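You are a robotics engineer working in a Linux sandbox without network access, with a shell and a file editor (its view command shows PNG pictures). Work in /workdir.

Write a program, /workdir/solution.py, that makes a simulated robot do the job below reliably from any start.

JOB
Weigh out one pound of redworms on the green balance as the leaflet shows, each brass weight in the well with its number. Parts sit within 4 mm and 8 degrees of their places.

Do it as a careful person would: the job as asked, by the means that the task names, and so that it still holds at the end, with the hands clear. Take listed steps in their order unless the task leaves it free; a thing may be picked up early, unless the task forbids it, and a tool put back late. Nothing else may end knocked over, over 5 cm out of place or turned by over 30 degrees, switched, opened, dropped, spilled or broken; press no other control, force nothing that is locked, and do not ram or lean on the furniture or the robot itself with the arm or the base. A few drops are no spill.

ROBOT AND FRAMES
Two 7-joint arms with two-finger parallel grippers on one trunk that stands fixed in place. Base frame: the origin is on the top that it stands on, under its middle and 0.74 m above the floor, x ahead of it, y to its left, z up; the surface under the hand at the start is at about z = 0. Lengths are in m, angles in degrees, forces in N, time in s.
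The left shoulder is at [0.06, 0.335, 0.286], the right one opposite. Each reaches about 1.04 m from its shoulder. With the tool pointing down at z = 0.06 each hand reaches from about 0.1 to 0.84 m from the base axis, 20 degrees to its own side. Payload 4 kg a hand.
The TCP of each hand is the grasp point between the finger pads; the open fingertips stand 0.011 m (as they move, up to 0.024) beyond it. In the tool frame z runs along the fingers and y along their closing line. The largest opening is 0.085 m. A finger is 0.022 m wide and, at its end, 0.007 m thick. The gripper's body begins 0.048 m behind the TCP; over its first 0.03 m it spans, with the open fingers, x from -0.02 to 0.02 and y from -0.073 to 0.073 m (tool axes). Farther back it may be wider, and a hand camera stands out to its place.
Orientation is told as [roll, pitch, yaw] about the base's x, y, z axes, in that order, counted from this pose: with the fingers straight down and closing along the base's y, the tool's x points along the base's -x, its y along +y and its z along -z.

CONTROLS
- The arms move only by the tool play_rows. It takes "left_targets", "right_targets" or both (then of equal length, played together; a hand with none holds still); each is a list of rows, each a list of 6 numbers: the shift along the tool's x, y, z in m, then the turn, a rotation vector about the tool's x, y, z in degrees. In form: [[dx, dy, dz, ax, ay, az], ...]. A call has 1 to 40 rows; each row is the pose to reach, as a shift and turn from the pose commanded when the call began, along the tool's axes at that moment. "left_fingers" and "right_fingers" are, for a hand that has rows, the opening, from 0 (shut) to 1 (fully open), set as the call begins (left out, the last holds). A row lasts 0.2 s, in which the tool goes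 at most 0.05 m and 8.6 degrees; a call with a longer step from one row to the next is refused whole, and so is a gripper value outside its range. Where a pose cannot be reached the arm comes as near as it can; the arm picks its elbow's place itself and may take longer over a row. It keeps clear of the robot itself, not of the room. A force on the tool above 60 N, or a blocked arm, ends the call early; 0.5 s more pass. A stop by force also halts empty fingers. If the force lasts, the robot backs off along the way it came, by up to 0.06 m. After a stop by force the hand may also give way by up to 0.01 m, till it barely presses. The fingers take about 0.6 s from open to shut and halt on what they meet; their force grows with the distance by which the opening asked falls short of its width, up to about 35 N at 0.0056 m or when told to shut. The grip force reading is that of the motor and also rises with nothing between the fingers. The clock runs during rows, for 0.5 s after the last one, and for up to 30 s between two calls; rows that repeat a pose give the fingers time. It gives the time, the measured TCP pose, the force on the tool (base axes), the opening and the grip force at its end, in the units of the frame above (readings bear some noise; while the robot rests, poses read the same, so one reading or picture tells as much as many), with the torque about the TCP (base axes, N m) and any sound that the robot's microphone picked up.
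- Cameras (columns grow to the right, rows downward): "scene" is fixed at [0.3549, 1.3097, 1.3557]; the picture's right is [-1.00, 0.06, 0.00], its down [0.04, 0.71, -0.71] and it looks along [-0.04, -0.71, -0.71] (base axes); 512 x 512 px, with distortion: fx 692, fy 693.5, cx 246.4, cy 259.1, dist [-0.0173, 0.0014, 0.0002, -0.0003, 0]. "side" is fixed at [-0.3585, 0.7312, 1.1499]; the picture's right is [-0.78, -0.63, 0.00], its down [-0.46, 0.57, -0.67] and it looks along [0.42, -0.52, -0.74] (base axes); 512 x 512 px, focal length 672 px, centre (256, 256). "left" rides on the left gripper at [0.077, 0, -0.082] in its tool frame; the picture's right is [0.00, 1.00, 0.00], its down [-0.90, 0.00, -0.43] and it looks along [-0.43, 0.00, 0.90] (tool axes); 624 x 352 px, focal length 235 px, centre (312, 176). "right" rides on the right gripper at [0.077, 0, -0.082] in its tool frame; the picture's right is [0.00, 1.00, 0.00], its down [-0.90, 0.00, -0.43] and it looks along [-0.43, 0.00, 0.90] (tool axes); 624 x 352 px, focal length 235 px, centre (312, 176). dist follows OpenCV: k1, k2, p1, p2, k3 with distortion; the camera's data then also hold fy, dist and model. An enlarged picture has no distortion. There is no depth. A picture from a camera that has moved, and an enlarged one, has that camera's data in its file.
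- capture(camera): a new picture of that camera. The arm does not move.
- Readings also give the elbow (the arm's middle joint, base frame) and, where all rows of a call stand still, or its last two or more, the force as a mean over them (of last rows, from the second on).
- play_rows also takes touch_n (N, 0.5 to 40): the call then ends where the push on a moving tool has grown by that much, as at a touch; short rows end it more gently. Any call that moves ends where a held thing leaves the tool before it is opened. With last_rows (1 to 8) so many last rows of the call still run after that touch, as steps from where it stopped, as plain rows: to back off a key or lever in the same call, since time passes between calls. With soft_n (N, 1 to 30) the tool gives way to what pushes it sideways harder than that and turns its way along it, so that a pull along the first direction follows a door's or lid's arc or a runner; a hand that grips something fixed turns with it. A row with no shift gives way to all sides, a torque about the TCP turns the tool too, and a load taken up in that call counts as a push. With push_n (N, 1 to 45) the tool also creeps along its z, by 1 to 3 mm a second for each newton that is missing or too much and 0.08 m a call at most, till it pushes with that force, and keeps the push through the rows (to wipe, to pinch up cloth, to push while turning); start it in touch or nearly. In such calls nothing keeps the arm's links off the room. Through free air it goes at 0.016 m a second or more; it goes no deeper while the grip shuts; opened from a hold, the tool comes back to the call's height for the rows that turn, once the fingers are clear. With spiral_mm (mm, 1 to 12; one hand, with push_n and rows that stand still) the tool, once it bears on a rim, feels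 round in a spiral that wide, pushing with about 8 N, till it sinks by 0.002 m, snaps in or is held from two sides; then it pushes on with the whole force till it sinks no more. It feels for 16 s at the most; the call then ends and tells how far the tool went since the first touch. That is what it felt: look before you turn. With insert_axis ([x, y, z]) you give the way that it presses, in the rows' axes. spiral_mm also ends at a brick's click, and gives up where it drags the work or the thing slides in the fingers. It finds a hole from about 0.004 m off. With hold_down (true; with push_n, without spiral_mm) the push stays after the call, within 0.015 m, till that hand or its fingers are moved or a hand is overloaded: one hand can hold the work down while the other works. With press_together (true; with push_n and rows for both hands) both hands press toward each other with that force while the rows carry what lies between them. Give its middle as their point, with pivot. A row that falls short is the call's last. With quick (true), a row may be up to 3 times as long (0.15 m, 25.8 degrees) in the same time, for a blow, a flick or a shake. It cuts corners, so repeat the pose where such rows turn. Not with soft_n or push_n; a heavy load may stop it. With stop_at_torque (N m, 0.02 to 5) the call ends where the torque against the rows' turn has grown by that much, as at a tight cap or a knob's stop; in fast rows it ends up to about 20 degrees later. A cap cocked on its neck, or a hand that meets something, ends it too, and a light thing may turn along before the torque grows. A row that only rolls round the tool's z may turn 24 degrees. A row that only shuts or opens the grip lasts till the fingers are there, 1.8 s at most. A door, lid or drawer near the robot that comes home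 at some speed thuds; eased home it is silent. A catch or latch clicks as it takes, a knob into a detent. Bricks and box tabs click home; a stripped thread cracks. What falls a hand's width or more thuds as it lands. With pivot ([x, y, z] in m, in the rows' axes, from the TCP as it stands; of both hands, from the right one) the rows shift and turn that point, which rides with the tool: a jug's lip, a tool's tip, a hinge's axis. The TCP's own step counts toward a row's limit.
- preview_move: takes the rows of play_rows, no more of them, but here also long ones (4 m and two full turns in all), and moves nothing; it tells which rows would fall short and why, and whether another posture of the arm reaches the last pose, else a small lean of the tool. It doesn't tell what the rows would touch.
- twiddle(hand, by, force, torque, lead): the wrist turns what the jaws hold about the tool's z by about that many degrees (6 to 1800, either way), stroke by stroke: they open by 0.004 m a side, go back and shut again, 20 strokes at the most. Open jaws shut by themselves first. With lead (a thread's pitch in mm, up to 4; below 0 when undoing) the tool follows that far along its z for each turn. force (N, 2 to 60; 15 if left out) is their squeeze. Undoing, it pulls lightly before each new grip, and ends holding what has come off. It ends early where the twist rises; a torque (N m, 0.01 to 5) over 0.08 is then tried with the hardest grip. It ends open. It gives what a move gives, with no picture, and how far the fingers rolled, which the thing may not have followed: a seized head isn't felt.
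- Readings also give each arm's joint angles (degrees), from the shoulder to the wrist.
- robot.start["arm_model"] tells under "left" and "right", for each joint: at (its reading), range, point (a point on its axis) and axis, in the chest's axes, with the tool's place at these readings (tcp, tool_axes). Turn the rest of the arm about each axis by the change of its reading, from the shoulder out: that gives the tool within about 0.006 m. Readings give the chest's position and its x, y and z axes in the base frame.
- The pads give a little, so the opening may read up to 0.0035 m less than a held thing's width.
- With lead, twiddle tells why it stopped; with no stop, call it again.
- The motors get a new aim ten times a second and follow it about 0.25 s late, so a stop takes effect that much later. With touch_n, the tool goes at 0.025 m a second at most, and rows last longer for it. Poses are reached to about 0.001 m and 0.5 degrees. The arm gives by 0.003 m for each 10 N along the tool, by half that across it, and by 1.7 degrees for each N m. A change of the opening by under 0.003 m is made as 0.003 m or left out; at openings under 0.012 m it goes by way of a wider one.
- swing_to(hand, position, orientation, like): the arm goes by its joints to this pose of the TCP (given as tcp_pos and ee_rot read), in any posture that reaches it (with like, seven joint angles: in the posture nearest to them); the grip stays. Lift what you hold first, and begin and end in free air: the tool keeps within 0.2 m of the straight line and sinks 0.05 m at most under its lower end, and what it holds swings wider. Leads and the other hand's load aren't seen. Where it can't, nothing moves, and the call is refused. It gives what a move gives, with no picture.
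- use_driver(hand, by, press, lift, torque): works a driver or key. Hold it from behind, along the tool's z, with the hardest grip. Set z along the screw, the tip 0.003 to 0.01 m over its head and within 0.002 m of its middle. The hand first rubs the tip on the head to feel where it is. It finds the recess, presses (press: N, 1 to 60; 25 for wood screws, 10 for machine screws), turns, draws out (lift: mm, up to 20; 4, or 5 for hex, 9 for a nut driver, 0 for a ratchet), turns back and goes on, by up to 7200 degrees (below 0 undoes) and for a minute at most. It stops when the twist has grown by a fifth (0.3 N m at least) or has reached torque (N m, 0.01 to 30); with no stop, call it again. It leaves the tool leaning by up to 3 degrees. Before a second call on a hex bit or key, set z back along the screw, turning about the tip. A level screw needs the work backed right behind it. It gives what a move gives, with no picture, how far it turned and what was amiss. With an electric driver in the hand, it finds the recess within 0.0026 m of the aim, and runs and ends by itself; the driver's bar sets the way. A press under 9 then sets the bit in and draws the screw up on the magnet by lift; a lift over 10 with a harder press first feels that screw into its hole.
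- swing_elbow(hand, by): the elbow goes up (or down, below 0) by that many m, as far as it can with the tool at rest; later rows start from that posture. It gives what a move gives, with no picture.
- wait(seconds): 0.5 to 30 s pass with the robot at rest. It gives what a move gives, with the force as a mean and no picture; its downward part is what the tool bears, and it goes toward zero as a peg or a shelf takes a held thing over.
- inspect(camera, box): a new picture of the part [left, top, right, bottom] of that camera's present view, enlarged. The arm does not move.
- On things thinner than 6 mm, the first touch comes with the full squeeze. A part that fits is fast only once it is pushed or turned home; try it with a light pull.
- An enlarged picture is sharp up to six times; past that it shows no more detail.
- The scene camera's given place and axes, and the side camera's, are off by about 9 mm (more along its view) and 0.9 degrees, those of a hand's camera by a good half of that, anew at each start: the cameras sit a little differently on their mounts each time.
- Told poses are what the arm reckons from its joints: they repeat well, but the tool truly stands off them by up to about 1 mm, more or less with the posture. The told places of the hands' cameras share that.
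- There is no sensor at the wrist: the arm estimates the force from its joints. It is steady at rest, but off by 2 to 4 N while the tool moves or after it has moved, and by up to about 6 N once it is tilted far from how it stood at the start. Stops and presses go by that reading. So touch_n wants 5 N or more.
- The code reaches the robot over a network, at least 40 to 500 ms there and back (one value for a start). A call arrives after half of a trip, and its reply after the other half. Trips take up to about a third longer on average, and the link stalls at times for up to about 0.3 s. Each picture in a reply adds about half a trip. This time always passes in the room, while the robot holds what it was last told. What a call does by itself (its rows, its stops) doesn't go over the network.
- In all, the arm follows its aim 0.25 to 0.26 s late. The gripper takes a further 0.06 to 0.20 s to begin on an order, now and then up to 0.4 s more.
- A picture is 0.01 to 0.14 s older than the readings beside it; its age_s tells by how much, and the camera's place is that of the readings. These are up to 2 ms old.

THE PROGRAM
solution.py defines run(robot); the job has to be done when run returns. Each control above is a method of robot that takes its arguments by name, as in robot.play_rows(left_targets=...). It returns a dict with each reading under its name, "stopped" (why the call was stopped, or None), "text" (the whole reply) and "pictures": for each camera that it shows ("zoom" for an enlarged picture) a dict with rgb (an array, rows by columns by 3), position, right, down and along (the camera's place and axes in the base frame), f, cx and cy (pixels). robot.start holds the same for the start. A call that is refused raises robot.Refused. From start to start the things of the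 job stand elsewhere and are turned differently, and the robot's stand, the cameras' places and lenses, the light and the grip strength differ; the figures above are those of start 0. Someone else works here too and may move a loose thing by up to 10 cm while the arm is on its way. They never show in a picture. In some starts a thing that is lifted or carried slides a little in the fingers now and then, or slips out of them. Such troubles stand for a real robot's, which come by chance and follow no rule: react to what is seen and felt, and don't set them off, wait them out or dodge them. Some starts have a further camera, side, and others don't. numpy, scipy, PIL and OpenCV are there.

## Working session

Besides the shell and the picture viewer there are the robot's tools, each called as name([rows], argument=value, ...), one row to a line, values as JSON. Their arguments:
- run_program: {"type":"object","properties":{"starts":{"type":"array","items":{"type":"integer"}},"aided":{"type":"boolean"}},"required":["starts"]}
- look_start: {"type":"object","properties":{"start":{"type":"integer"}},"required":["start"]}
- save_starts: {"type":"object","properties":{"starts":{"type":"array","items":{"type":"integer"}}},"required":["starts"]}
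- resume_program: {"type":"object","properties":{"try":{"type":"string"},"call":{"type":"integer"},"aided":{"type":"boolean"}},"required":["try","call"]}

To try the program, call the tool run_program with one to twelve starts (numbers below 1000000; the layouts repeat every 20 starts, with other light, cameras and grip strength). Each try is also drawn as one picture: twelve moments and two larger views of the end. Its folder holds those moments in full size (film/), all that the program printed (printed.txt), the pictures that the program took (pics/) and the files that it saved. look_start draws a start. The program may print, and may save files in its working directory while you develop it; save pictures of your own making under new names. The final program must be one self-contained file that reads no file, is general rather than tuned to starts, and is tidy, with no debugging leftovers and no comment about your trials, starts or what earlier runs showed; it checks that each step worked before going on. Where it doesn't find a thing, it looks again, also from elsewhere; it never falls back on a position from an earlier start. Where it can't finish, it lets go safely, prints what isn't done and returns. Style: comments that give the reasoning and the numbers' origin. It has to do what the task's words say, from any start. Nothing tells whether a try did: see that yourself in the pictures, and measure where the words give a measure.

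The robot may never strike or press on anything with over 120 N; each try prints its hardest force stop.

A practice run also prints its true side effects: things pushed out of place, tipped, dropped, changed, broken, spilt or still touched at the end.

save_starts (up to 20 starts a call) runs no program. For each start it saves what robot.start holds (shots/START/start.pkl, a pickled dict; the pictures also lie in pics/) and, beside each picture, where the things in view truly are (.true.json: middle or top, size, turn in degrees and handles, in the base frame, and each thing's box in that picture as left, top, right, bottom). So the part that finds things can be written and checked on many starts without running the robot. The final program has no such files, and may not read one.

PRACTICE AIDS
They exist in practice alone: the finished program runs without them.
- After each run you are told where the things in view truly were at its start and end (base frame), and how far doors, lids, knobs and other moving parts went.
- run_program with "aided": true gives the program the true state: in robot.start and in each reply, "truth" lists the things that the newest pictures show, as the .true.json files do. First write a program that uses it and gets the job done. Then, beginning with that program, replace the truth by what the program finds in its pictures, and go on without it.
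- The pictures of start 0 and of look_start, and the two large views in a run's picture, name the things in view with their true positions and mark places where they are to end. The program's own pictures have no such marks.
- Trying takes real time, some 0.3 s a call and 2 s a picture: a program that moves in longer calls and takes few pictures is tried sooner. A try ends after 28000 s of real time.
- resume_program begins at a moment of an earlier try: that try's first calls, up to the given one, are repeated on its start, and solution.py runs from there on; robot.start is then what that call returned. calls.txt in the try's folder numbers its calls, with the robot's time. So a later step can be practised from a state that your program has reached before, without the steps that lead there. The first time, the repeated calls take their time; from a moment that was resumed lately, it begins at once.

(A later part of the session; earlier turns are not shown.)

run_program(starts=[4,10,11,17,18,19,34,36,23,26,32,27], aided=true)

```text
start 4: the program ran to its end; ended at 1284 s after 425 calls; force stops 0; side effects: none; picture: runs/010_start4/film.png
truly, at the start (base frame, m): green counter balance middle [0.339, 0.215, 0.069], turned -167.0 degrees; black weight plate middle [0.377, 0.635, 0.039], turned -19.0 degrees; white cup holder middle [0.398, -0.279, 0.04], turned -77.0 degrees; eight ounce weight middle [0.26, 0.503, 0.031], turned 127.0 degrees; four ounce weight middle [0.252, 0.35, 0.027], turned 152.0 degrees; two ounce weight middle [0.223, 0.663, 0.01], turned 22.0 degrees; two ounce weight middle [0.423, 0.487, 0.024], turned -29.0 degrees; redworm portion middle [0.447, 0.056, 0.032], turned 160.0 degrees; redworm portion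 middle [0.122, 0.034, 0.026], turned -111.0 degrees; redworm portion middle [0.241, -0.13, 0.041], turned 15.0 degrees; redworm portion middle [0.143, -0.228, 0.036], turned 143.0 degrees; portions board middle [0.338, -0.146, 0.012], turned -89.0 degrees; right pan carrier middle [0.256, 0.195, 0.072], turned to 0.0 degrees (shut -5.0, open 5.0); weights board middle [0.34, 0.485, 0.012], turned -90.0 degrees; left pan carrier middle [0.422, 0.235, 0.072], turned to 0.0 degrees (shut -5.0, open 5.0); balance beam middle [0.339, 0.215, 0.046], turned to -0.0 degrees (shut -2.0, open 2.0)
truly, at the end (base frame, m): green counter balance middle [0.339, 0.215, 0.069], turned -167.0 degrees; black weight plate middle [0.422, 0.234, 0.107], turned -167.0 degrees; white cup holder middle [0.256, 0.195, 0.107], turned 14.0 degrees; eight ounce weight middle [0.459, 0.211, 0.114], turned 65.0 degrees; four ounce weight middle [0.399, 0.195, 0.11], turned 135.0 degrees; two ounce weight middle [0.445, 0.273, 0.107], turned 53.0 degrees; two ounce weight middle [0.384, 0.258, 0.107], turned -57.0 degrees; redworm portion middle [0.294, 0.171, 0.124], turned -171.0 degrees; redworm portion middle [0.218, 0.219, 0.124], turned 156.0 degrees; redworm portion middle [0.278, 0.234, 0.124], turned 42.0 degrees; redworm portion middle [0.233, 0.157, 0.124], turned 94.0 degrees; weights board middle [0.34, 0.485, 0.012], turned -90.0 degrees; portions board middle [0.338, -0.146, 0.012], turned -89.0 degrees; left pan carrier middle [0.422, 0.235, 0.072], turned to 0.0 degrees (shut -5.0, open 5.0); right pan carrier middle [0.256, 0.195, 0.072], turned to 0.0 degrees (shut -5.0, open 5.0); balance beam middle [0.339, 0.215, 0.046], turned to -0.0 degrees (shut -2.0, open 2.0)
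truly, parts that move: right pan carrier turns from -5 (shut) to 5 (open) degrees: 0 at the start, -1.9 to 2.2 on the way, 0 at the end; left pan carrier turns from -5 (shut) to 5 (open) degrees: 0 at the start, -1.9 to 2.2 on the way, 0 at the end; balance beam turns from -2 (shut) to 2 (open) degrees: -0 at the start, -2.2 to 1.9 on the way, -0 at the end
One pound of redworms is weighed out.
calls 425 time 1284 cpu 330

start 10: the simulator could not run this start; take another

start 11: the program ran to its end; ended at 1163 s after 402 calls; force stops 0; side effects: none; picture: runs/010_start11/film.png
truly, at the start (base frame, m): green counter balance middle [0.384, 0.062, 0.069], turned -176.0 degrees; black weight plate middle [0.414, 0.456, 0.04], turned -27.0 degrees; white cup holder middle [0.493, -0.36, 0.04], turned -178.0 degrees; eight ounce weight middle [0.316, 0.294, 0.031], turned 43.0 degrees; four ounce weight middle [0.22, 0.315, 0.027], turned -9.0 degrees; two ounce weight middle [0.288, 0.474, 0.024], turned 136.0 degrees; two ounce weight middle [0.48, 0.319, 0.024], turned -77.0 degrees; redworm portion middle [0.408, -0.099, 0.026], turned 152.0 degrees; redworm portion middle [0.329, -0.278, 0.041], turned 90.0 degrees; redworm portion middle [0.236, -0.309, 0.041], turned 77.0 degrees; redworm portion middle [0.139, -0.202, 0.032], turned -153.0 degrees; left pan carrier middle [0.469, 0.068, 0.072], turned to 0.0 degrees (shut -5.0, open 5.0); balance beam middle [0.384, 0.062, 0.046], turned to -0.0 degrees (shut -2.0, open 2.0); right pan carrier middle [0.299, 0.056, 0.072], turned to 0.0 degrees (shut -5.0, open 5.0); portions board middle [0.39, -0.295, 0.012], turned -90.0 degrees; leaflet middle [0.68, 0.02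, 0.133], turned -90.0 degrees
truly, at the end (base frame, m): green counter balance middle [0.384, 0.062, 0.069], turned -176.0 degrees; black weight plate middle [0.469, 0.068, 0.107], turned -176.0 degrees; white cup holder middle [0.3, 0.056, 0.107], turned -86.0 degrees; eight ounce weight middle [0.503, 0.038, 0.114], turned 22.0 degrees; four ounce weight middle [0.441, 0.033, 0.11], turned -37.0 degrees; two ounce weight middle [0.499, 0.102, 0.107], turned 82.0 degrees; two ounce weight middle [0.435, 0.097, 0.107], turned -102.0 degrees; redworm portion middle [0.266, 0.086, 0.124], turned 18.0 degrees; redworm portion middle [0.334, 0.027, 0.124], turned 124.0 degrees; redworm portion middle [0.33, 0.092, 0.124], turned 128.0 degrees; redworm portion middle [0.271, 0.023, 0.124], turned 168.0 degrees; weights board middle [0.381, 0.355, 0.012], turned -85.0 degrees; portions board middle [0.39, -0.295, 0.012], turned -90.0 degrees
truly, parts that move: left pan carrier turns from -5 (shut) to 5 (open) degrees: 0 at the start, -1.9 to 2.2 on the way, 0.1 at the end; balance beam turns from -2 (shut) to 2 (open) degrees: -0 at the start, -2.2 to 1.9 on the way, -0.1 at the end; right pan carrier turns from -5 (shut) to 5 (open) degrees: 0 at the start, -1.9 to 2.2 on the way, 0.1 at the end
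Setback: the 2 oz weight slipped out of the fingers.
One pound of redworms is weighed out.
calls 402 time 1163 cpu 319

start 17: the simulator could not run this start; take another

start 18: the program ran to its end; ended at 1973 s after 649 calls; force stops 0; side effects: none; picture: runs/010_start18/film.png
truly, at the start (base frame, m): green counter balance middle [0.253, -0.037, 0.069], turned -30.0 degrees; black weight plate middle [0.414, 0.424, 0.04], turned -13.0 degrees; white cup holder middle [0.473, -0.415, 0.041], turned 78.0 degrees; eight ounce weight middle [0.047, 0.182, 0.022], turned 105.0 degrees; four ounce weight middle [0.233, 0.37, 0.027], turned -173.0 degrees; two ounce weight middle [0.29, 0.217, 0.024], turned 145.0 degrees; two ounce weight middle [0.416, 0.228, 0.024], turned 156.0 degrees; redworm portion middle [0.465, -0.09, 0.032], turned -69.0 degrees; redworm portion middle [0.153, -0.3, 0.037], turned -68.0 degrees; redworm portion middle [0.254, -0.213, 0.041], turned -163.0 degrees; redworm portion middle [0.226, -0.481, 0.041], turned -122.0 degrees; right pan carrier middle [0.327, -0.08, 0.072], turned to 0.0 degrees (shut -5.0, open 5.0); portions board middle [0.34, -0.345, 0.012], turned -90.0 degrees; balance beam middle [0.253, -0.037, 0.046], turned to -0.0 degrees (shut -2.0, open 2.0); left pan carrier middle [0.179, 0.006, 0.072], turned to 0.0 degrees (shut -5.0, open 5.0); leaflet middle [0.63, -0.03, 0.133], turned -90.0 degrees
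truly, at the end (base frame, m): green counter balance middle [0.253, -0.037, 0.069], turned -30.0 degrees; black weight plate middle [0.397, 0.272, 0.04], turned -30.0 degrees; white cup holder middle [0.327, -0.08, 0.104], turned 150.0 degrees; eight ounce weight middle [0.385, 0.315, 0.047], turned 149.0 degrees; four ounce weight middle [0.439, 0.284, 0.043], turned 102.0 degrees; two ounce weight middle [0.353, 0.261, 0.04], turned 106.0 degrees; two ounce weight middle [0.408, 0.23, 0.04], turned 87.0 degrees; redworm portion middle [0.465, -0.09, 0.032], turned -69.0 degrees; redworm portion middle [0.153, -0.3, 0.037], turned -68.0 degrees; redworm portion middle [0.254, -0.213, 0.041], turned -163.0 degrees; redworm portion middle [0.226, -0.481, 0.041], turned -122.0 degrees; portions board middle [0.34, -0.345, 0.012], turned -90.0 degrees; weights board middle [0.34, 0.285, 0.012], turned -90.0 degrees
truly, parts that move: right pan carrier turns from -5 (shut) to 5 (open) degrees: 0 at the start, -2.2 to 2.2 on the way, -2.2 at the end; balance beam turns from -2 (shut) to 2 (open) degrees: -0 at the start, -2.2 to 2.2 on the way, 2.2 at the end; left pan carrier turns from -5 (shut) to 5 (open) degrees: 0 at the start, -2.2 to 2.2 on the way, -2.2 at the end
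Setback: the 4 oz weight slipped out of the fingers.
Setback: the black weight plate slipped out of the fingers.
Setback: the black weight plate slipped out of the fingers.
Setback: the black weight plate slipped out of the fingers.
Not in place: black weight plate, 8 oz weight, 4 oz weight, 2 oz weight, 2 oz weight, cup of redworms, cup of redworms, cup of redworms, cup of redworms.
calls 649 time 1973 cpu 553

start 19: the program ran to its end; ended at 788 s after 266 calls; force stops 0; side effects: none; picture: runs/010_start19/film.png
truly, at the start (base frame, m): green counter balance middle [0.314, 0.038, 0.069], turned 172.0 degrees; black weight plate middle [0.513, 0.461, 0.04], turned 35.0 degrees; white cup holder middle [0.423, -0.243, 0.04], turned -10.0 degrees; eight ounce weight middle [0.142, 0.41, 0.022], turned -116.0 degrees; four ounce weight middle [0.264, 0.567, 0.027], turned 169.0 degrees; two ounce weight middle [0.257, 0.502, 0.024], turned -83.0 degrees; two ounce weight middle [0.381, 0.345, 0.024], turned -94.0 degrees; redworm portion middle [0.362, -0.096, 0.041], turned 120.0 degrees; redworm portion middle [0.262, -0.102, 0.041], turned -176.0 degrees; redworm portion middle [0.145, -0.096, 0.032], turned -142.0 degrees; redworm portion middle [0.297, -0.203, 0.041], turned -35.0 degrees; left pan carrier middle [0.398, 0.026, 0.072], turned to 0.0 degrees (shut -5.0, open 5.0); balance beam middle [0.314, 0.038, 0.046], turned to -0.0 degrees (shut -2.0, open 2.0); portions board middle [0.39, -0.195, 0.012], turned -90.0 degrees; right pan carrier middle [0.23, 0.05, 0.072], turned to 0.0 degrees (shut -5.0, open 5.0); leaflet middle [0.68, 0.12, 0.133], turned -90.0 degrees
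truly, at the end (base frame, m): green counter balance middle [0.314, 0.038, 0.069], turned 172.0 degrees; black weight plate middle [0.398, 0.026, 0.104], turned 172.0 degrees; white cup holder middle [0.23, 0.05, 0.11], turned 82.0 degrees; eight ounce weight middle [0.426, -0.01, 0.11], turned -110.0 degrees; four ounce weight middle [0.362, -0.001, 0.107], turned 71.0 degrees; two ounce weight middle [0.372, 0.062, 0.104], turned -165.0 degrees; two ounce weight middle [0.29, -0.036, 0.01], turned -39.0 degrees; redworm portion middle [0.362, -0.096, 0.041], turned 120.0 degrees; redworm portion middle [0.262, -0.102, 0.041], turned -176.0 degrees; redworm portion middle [0.145, -0.096, 0.032], turned -142.0 degrees; redworm portion middle [0.297, -0.203, 0.041], turned -35.0 degrees; weights board middle [0.39, 0.435, 0.012], turned -90.0 degrees; portions board middle [0.39, -0.195, 0.012], turned -90.0 degrees
truly, parts that move: left pan carrier turns from -5 (shut) to 5 (open) degrees: 0 at the start, -1.9 to 2.2 on the way, 2.2 at the end; balance beam turns from -2 (shut) to 2 (open) degrees: -0 at the start, -2.2 to 1.9 on the way, -2.2 at the end; right pan carrier turns from -5 (shut) to 5 (open) degrees: 0 at the start, -1.9 to 2.2 on the way, 2.2 at the end
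Setback: the 2 oz weight slipped out of the fingers.
Not in place: 2 oz weight, cup of redworms, cup of redworms, cup of redworms, cup of redworms.
calls 266 time 788 cpu 257

start 34: the program ran to its end; ended at 1068 s after 388 calls; force stops 0; side effects: none; picture: runs/010_start34/film.png
truly, at the start (base frame, m): green counter balance middle [0.344, 0.01, 0.069], turned -167.0 degrees; black weight plate middle [0.362, 0.494, 0.04], turned -170.0 degrees; white cup holder middle [0.465, -0.313, 0.041], turned -32.0 degrees; eight ounce weight middle [0.175, 0.396, 0.031], turned 48.0 degrees; four ounce weight middle [0.262, 0.373, 0.027], turned 88.0 degrees; two ounce weight middle [0.131, 0.328, 0.01], turned -43.0 degrees; two ounce weight middle [0.465, 0.301, 0.024], turned -89.0 degrees; redworm portion middle [0.41, -0.146, 0.041], turned 123.0 degrees; redworm portion middle [0.115, -0.098, 0.032], turned -85.0 degrees; redworm portion middle [0.193, -0.228, 0.041], turned -95.0 degrees; redworm portion middle [0.228, -0.371, 0.041], turned 129.0 degrees; left pan carrier middle [0.427, 0.03, 0.072], turned to 0.0 degrees (shut -5.0, open 5.0); balance beam middle [0.344, 0.01, 0.046], turned to -0.0 degrees (shut -2.0, open 2.0); leaflet middle [0.63, 0.07, 0.133], turned -90.0 degrees; right pan carrier middle [0.261, -0.01, 0.072], turned to 0.0 degrees (shut -5.0, open 5.0); portions board middle [0.34, -0.245, 0.012], turned -90.0 degrees
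truly, at the end (base frame, m): green counter balance middle [0.344, 0.01, 0.069], turned -167.0 degrees; black weight plate middle [0.427, 0.029, 0.107], turned -167.0 degrees; white cup holder middle [0.261, -0.009, 0.107], turned 14.0 degrees; eight ounce weight middle [0.465, 0.005, 0.114], turned 76.0 degrees; four ounce weight middle [0.403, -0.01, 0.11], turned 27.0 degrees; two ounce weight middle [0.45, 0.067, 0.107], turned -156.0 degrees; two ounce weight middle [0.389, 0.052, 0.107], turned -122.0 degrees; redworm portion middle [0.299, -0.032, 0.124], turned 77.0 degrees; redworm portion middle [0.285, 0.029, 0.124], turned -87.0 degrees; redworm portion middle [0.222, 0.015, 0.124], turned 8.0 degrees; redworm portion middle [0.239, -0.047, 0.124], turned 173.0 degrees; weights board middle [0.34, 0.385, 0.012], turned -90.0 degrees; portions board middle [0.34, -0.245, 0.012], turned -90.0 degrees
truly, parts that move: left pan carrier turns from -5 (shut) to 5 (open) degrees: 0 at the start, -1.2 to 2.2 on the way, 0 at the end; balance beam turns from -2 (shut) to 2 (open) degrees: -0 at the start, -2.2 to 1.2 on the way, -0 at the end; right pan carrier turns from -5 (shut) to 5 (open) degrees: 0 at the start, -1.2 to 2.2 on the way, 0 at the end
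One pound of redworms is weighed out.
calls 388 time 1068 cpu 293

start 36: the program ran to its end; ended at 1108 s after 401 calls; force stops 0; side effects: none; picture: runs/010_start36/film.png
truly, at the start (base frame, m): green counter balance middle [0.307, 0.127, 0.069], turned 28.0 degrees; black weight plate middle [0.359, 0.463, 0.04], turned 73.0 degrees; white cup holder middle [0.547, -0.22, 0.04], turned 139.0 degrees; eight ounce weight middle [0.235, 0.492, 0.031], turned -65.0 degrees; four ounce weight middle [0.17, 0.286, 0.018], turned 87.0 degrees; two ounce weight middle [0.201, 0.288, 0.01], turned 46.0 degrees; two ounce weight middle [0.482, 0.567, 0.024], turned 157.0 degrees; redworm portion middle [0.357, -0.077, 0.041], turned -73.0 degrees; redworm portion middle [0.124, -0.053, 0.032], turned 11.0 degrees; redworm portion middle [0.17, -0.21, 0.026], turned 116.0 degrees; redworm portion middle [0.293, -0.324, 0.041], turned -85.0 degrees; portions board middle [0.39, -0.195, 0.012], turned -90.0 degrees; right pan carrier middle [0.382, 0.166, 0.072], turned to 0.0 degrees (shut -5.0, open 5.0); weights board middle [0.395, 0.428, 0.012], turned -89.0 degrees; left pan carrier middle [0.232, 0.088, 0.072], turned to 0.0 degrees (shut -5.0, open 5.0); balance beam middle [0.307, 0.127, 0.046], turned to -0.0 degrees (shut -2.0, open 2.0)
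truly, at the end (base frame, m): green counter balance middle [0.307, 0.127, 0.069], turned 28.0 degrees; black weight plate middle [0.232, 0.087, 0.107], turned 28.0 degrees; white cup holder middle [0.382, 0.166, 0.107], turned -152.0 degrees; eight ounce weight middle [0.189, 0.099, 0.114], turned -158.0 degrees; four ounce weight middle [0.245, 0.129, 0.11], turned 114.0 degrees; two ounce weight middle [0.218, 0.043, 0.107], turned -163.0 degrees; two ounce weight middle [0.275, 0.073, 0.107], turned 82.0 degrees; redworm portion middle [0.338, 0.18, 0.124], turned -120.0 degrees; redworm portion middle [0.369, 0.123, 0.124], turned -67.0 degrees; redworm portion middle [0.426, 0.151, 0.124], turned 60.0 degrees; redworm portion middle [0.395, 0.209, 0.124], turned 123.0 degrees; weights board middle [0.395, 0.428, 0.012], turned -89.0 degrees; portions board middle [0.39, -0.195, 0.012], turned -90.0 degrees
truly, parts that move: right pan carrier turns from -5 (shut) to 5 (open) degrees: 0 at the start, -1.5 to 2.2 on the way, 0.1 at the end; left pan carrier turns from -5 (shut) to 5 (open) degrees: 0 at the start, -1.5 to 2.2 on the way, 0.1 at the end; balance beam turns from -2 (shut) to 2 (open) degrees: -0 at the start, -2.2 to 1.5 on the way, -0.1 at the end
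One pound of redworms is weighed out.
calls 401 time 1108 cpu 303

start 23: the program ran to its end; ended at 1558 s after 520 calls; force stops 0; side effects: none; picture: runs/010_start23/film.png
truly, at the start (base frame, m): green counter balance middle [0.314, -0.102, 0.069], turned 37.0 degrees; black weight plate middle [0.441, 0.297, 0.04], turned -95.0 degrees; white cup holder middle [0.518, -0.437, 0.04], turned 34.0 degrees; eight ounce weight middle [0.105, 0.121, 0.022], turned 63.0 degrees; four ounce weight middle [0.245, 0.365, 0.027], turned 117.0 degrees; two ounce weight middle [0.393, 0.157, 0.024], turned -56.0 degrees; redworm portion middle [0.507, 0.014, 0.032], turned 63.0 degrees; redworm portion middle [0.178, -0.299, 0.037], turned 45.0 degrees; redworm portion middle [0.171, -0.452, 0.032], turned -7.0 degrees; redworm portion middle [0.31, -0.395, 0.041], turned 44.0 degrees; leaflet middle [0.681, -0.067, 0.133], turned -89.0 degrees; right pan carrier middle [0.382, -0.051, 0.072], turned to 0.0 degrees (shut -5.0, open 5.0); portions board middle [0.367, -0.413, 0.012], turned -92.0 degrees; balance beam middle [0.314, -0.102, 0.046], turned to -0.0 degrees (shut -2.0, open 2.0); weights board middle [0.39, 0.235, 0.012], turned -90.0 degrees; left pan carrier middle [0.246, -0.153, 0.072], turned to 0.0 degrees (shut -5.0, open 5.0)
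truly, at the end (base frame, m): green counter balance middle [0.314, -0.102, 0.069], turned 37.0 degrees; black weight plate middle [0.247, -0.153, 0.107], turned 37.0 degrees; white cup holder middle [0.382, -0.051, 0.107], turned 128.0 degrees; eight ounce weight middle [0.203, -0.147, 0.114], turned 124.0 degrees; four ounce weight middle [0.254, -0.109, 0.11], turned 123.0 degrees; two ounce weight middle [0.241, -0.198, 0.107], turned 42.0 degrees; two ounce weight middle [0.292, -0.16, 0.107], turned -93.0 degrees; redworm portion middle [0.338, -0.044, 0.124], turned 10.0 degrees; redworm portion middle [0.388, -0.005, 0.124], turned 144.0 degrees; redworm portion middle [0.426, -0.057, 0.124], turned 148.0 degrees; redworm portion middle [0.377, -0.096, 0.124], turned 96.0 degrees; portions board middle [0.367, -0.413, 0.012], turned -92.0 degrees
truly, parts that move: right pan carrier turns from -5 (shut) to 5 (open) degrees: 0 at the start, -1.7 to 2.2 on the way, 0 at the end; balance beam turns from -2 (shut) to 2 (open) degrees: -0 at the start, -2.2 to 1.7 on the way, -0 at the end; left pan carrier turns from -5 (shut) to 5 (open) degrees: 0 at the start, -1.7 to 2.2 on the way, 0 at the end
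Setback: the 8 oz weight slipped out of the fingers.
Setback: the cup of redworms slipped out of the fingers.
Setback: the cup of redworms is no longer where it was.
Setback: the cup of redworms slipped out of the fingers.
One pound of redworms is weighed out.
calls 520 time 1558 cpu 386

start 26: the program ran to its end; ended at 1370 s after 446 calls; force stops 0; side effects: none; picture: runs/010_start26/film.png
truly, at the start (base frame, m): green counter balance middle [0.368, 0.053, 0.069], turned -23.0 degrees; black weight plate middle [0.363, 0.491, 0.038], turned 171.0 degrees; white cup holder middle [0.503, -0.287, 0.04], turned 85.0 degrees; eight ounce weight middle [0.259, 0.214, 0.031], turned 77.0 degrees; four ounce weight middle [0.226, 0.271, 0.027], turned -75.0 degrees; two ounce weight middle [0.158, 0.191, 0.015], turned -16.0 degrees; two ounce weight middle [0.473, 0.407, 0.024], turned 93.0 degrees; redworm portion middle [0.402, -0.159, 0.041], turned -85.0 degrees; redworm portion middle [0.158, -0.198, 0.032], turned 77.0 degrees; redworm portion middle [0.264, -0.323, 0.041], turned -64.0 degrees; redworm portion middle [0.276, -0.495, 0.026], turned 177.0 degrees; right pan carrier middle [0.446, 0.02, 0.072], turned to 0.0 degrees (shut -5.0, open 5.0); left pan carrier middle [0.29, 0.086, 0.072], turned to 0.0 degrees (shut -5.0, open 5.0); balance beam middle [0.368, 0.053, 0.046], turned to -0.0 degrees (shut -2.0, open 2.0); portions board middle [0.39, -0.295, 0.012], turned -90.0 degrees; weights board middle [0.39, 0.335, 0.012], turned -90.0 degrees
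truly, at the end (base frame, m): green counter balance middle [0.368, 0.053, 0.069], turned -23.0 degrees; black weight plate middle [0.29, 0.086, 0.107], turned -23.0 degrees; white cup holder middle [0.446, 0.02, 0.107], turned 157.0 degrees; eight ounce weight middle [0.274, 0.128, 0.114], turned 68.0 degrees; four ounce weight middle [0.332, 0.104, 0.11], turned -101.0 degrees; two ounce weight middle [0.249, 0.069, 0.107], turned 35.0 degrees; two ounce weight middle [0.307, 0.044, 0.107], turned 38.0 degrees; redworm portion middle [0.43, 0.062, 0.124], turned -17.0 degrees; redworm portion middle [0.488, 0.038, 0.124], turned 173.0 degrees; redworm portion middle [0.404, 0.003, 0.124], turned -12.0 degrees; redworm portion middle [0.463, -0.022, 0.124], turned -88.0 degrees; weights board middle [0.39, 0.335, 0.012], turned -90.0 degrees; portions board middle [0.39, -0.295, 0.012], turned -90.0 degrees
truly, parts that move: right pan carrier turns from -5 (shut) to 5 (open) degrees: 0 at the start, -1.5 to 2.2 on the way, 0.1 at the end; left pan carrier turns from -5 (shut) to 5 (open) degrees: 0 at the start, -1.5 to 2.2 on the way, 0.1 at the end; balance beam turns from -2 (shut) to 2 (open) degrees: -0 at the start, -2.2 to 1.5 on the way, -0.1 at the end
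Setback: the 4 oz weight slipped out of the fingers.
Setback: the fingers did not close on the 4 oz weight as they should.
Setback: the cup of redworms slipped out of the fingers.
One pound of redworms is weighed out.
calls 446 time 1370 cpu 347

start 32: the program ran to its end; ended at 1158 s after 390 calls; force stops 0; side effects: none; picture: runs/010_start32/film.png
truly, at the start (base frame, m): green counter balance middle [0.356, 0.051, 0.069], turned -141.0 degrees; black weight plate middle [0.453, 0.419, 0.04], turned 81.0 degrees; white cup holder middle [0.404, -0.445, 0.04], turned -68.0 degrees; eight ounce weight middle [0.238, 0.428, 0.031], turned 41.0 degrees; four ounce weight middle [0.186, 0.367, 0.014], turned 88.0 degrees; two ounce weight middle [0.3, 0.438, 0.024], turned 55.0 degrees; two ounce weight middle [0.487, 0.316, 0.024], turned 27.0 degrees; redworm portion middle [0.516, -0.191, 0.037], turned -118.0 degrees; redworm portion middle [0.18, -0.302, 0.037], turned -115.0 degrees; redworm portion middle [0.282, -0.253, 0.041], turned 96.0 degrees; redworm portion middle [0.227, -0.425, 0.041], turned -143.0 degrees; left pan carrier middle [0.422, 0.105, 0.072], turned to 0.0 degrees (shut -5.0, open 5.0); balance beam middle [0.356, 0.051, 0.046], turned to -0.0 degrees (shut -2.0, open 2.0); portions board middle [0.369, -0.324, 0.012], turned -101.0 degrees; right pan carrier middle [0.29, -0.003, 0.072], turned to 0.0 degrees (shut -5.0, open 5.0); leaflet middle [0.679, -0.013, 0.133], turned -89.0 degrees
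truly, at the end (base frame, m): green counter balance middle [0.356, 0.051, 0.069], turned -141.0 degrees; black weight plate middle [0.422, 0.104, 0.107], turned -141.0 degrees; white cup holder middle [0.29, -0.002, 0.107], turned 39.0 degrees; eight ounce weight middle [0.467, 0.099, 0.114], turned -10.0 degrees; four ounce weight middle [0.417, 0.059, 0.11], turned 2.0 degrees; two ounce weight middle [0.428, 0.149, 0.107], turned 1.0 degrees; two ounce weight middle [0.378, 0.11, 0.107], turned -10.0 degrees; redworm portion middle [0.335, -0.007, 0.124], turned -4.0 degrees; redworm portion middle [0.246, 0.003, 0.124], turned 115.0 degrees; redworm portion middle [0.295, 0.043, 0.124], turned 165.0 degrees; redworm portion middle [0.285, -0.047, 0.124], turned -59.0 degrees; weights board middle [0.39, 0.335, 0.012], turned -90.0 degrees; portions board middle [0.369, -0.324, 0.012], turned -101.0 degrees
truly, parts that move: left pan carrier turns from -5 (shut) to 5 (open) degrees: 0 at the start, -1.9 to 2.2 on the way, 0.1 at the end; balance beam turns from -2 (shut) to 2 (open) degrees: -0 at the start, -2.2 to 1.9 on the way, -0.1 at the end; right pan carrier turns from -5 (shut) to 5 (open) degrees: 0 at the start, -1.9 to 2.2 on the way, 0.1 at the end
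One pound of redworms is weighed out.
calls 390 time 1158 cpu 301

start 27: the program ran to its end; ended at 977 s after 342 calls; force stops 0; side effects: none; picture: runs/010_start27/film.png
truly, at the start (base frame, m): green counter balance middle [0.422, 0.018, 0.069], turned -55.0 degrees; black weight plate middle [0.491, 0.424, 0.04], turned -166.0 degrees; white cup holder middle [0.498, -0.326, 0.04], turned -34.0 degrees; eight ounce weight middle [0.311, 0.239, 0.031], turned 115.0 degrees; four ounce weight middle [0.235, 0.458, 0.027], turned 86.0 degrees; two ounce weight middle [0.215, 0.328, 0.024], turned 30.0 degrees; two ounce weight middle [0.349, 0.418, 0.024], turned -93.0 degrees; redworm portion middle [0.505, -0.188, 0.041], turned -110.0 degrees; redworm portion middle [0.254, -0.299, 0.041], turned 4.0 degrees; redworm portion middle [0.181, -0.188, 0.032], turned -149.0 degrees; redworm portion middle [0.281, -0.428, 0.041], turned -156.0 degrees; left pan carrier middle [0.373, 0.087, 0.072], turned to 0.0 degrees (shut -5.0, open 5.0); balance beam middle [0.422, 0.018, 0.046], turned to -0.0 degrees (shut -2.0, open 2.0); portions board middle [0.39, -0.295, 0.012], turned -90.0 degrees; right pan carrier middle [0.471, -0.052, 0.072], turned to 0.0 degrees (shut -5.0, open 5.0); leaflet middle [0.68, 0.02, 0.133], turned -90.0 degrees
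truly, at the end (base frame, m): green counter balance middle [0.422, 0.018, 0.069], turned -55.0 degrees; black weight plate middle [0.373, 0.088, 0.107], turned -55.0 degrees; white cup holder middle [0.471, -0.051, 0.107], turned 35.0 degrees; eight ounce weight middle [0.381, 0.133, 0.114], turned 105.0 degrees; four ounce weight middle [0.418, 0.081, 0.11], turned 16.0 degrees; two ounce weight middle [0.329, 0.097, 0.107], turned 21.0 degrees; two ounce weight middle [0.365, 0.044, 0.107], turned -149.0 degrees; redworm portion middle [0.479, -0.008, 0.124], turned -89.0 degrees; redworm portion middle [0.516, -0.061, 0.124], turned -67.0 degrees; redworm portion middle [0.464, -0.096, 0.124], turned -114.0 degrees; redworm portion middle [0.427, -0.043, 0.124], turned -107.0 degrees; weights board middle [0.376, 0.379, 0.012], turned -84.0 degrees; portions board middle [0.39, -0.295, 0.012], turned -90.0 degrees
truly, parts that move: left pan carrier turns from -5 (shut) to 5 (open) degrees: 0 at the start, -2 to 2.2 on the way, 0.1 at the end; balance beam turns from -2 (shut) to 2 (open) degrees: -0 at the start, -2.2 to 2 on the way, -0.1 at the end; right pan carrier turns from -5 (shut) to 5 (open) degrees: 0 at the start, -2 to 2.2 on the way, 0.1 at the end
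One pound of redworms is weighed out.
calls 342 time 976 cpu 258
```

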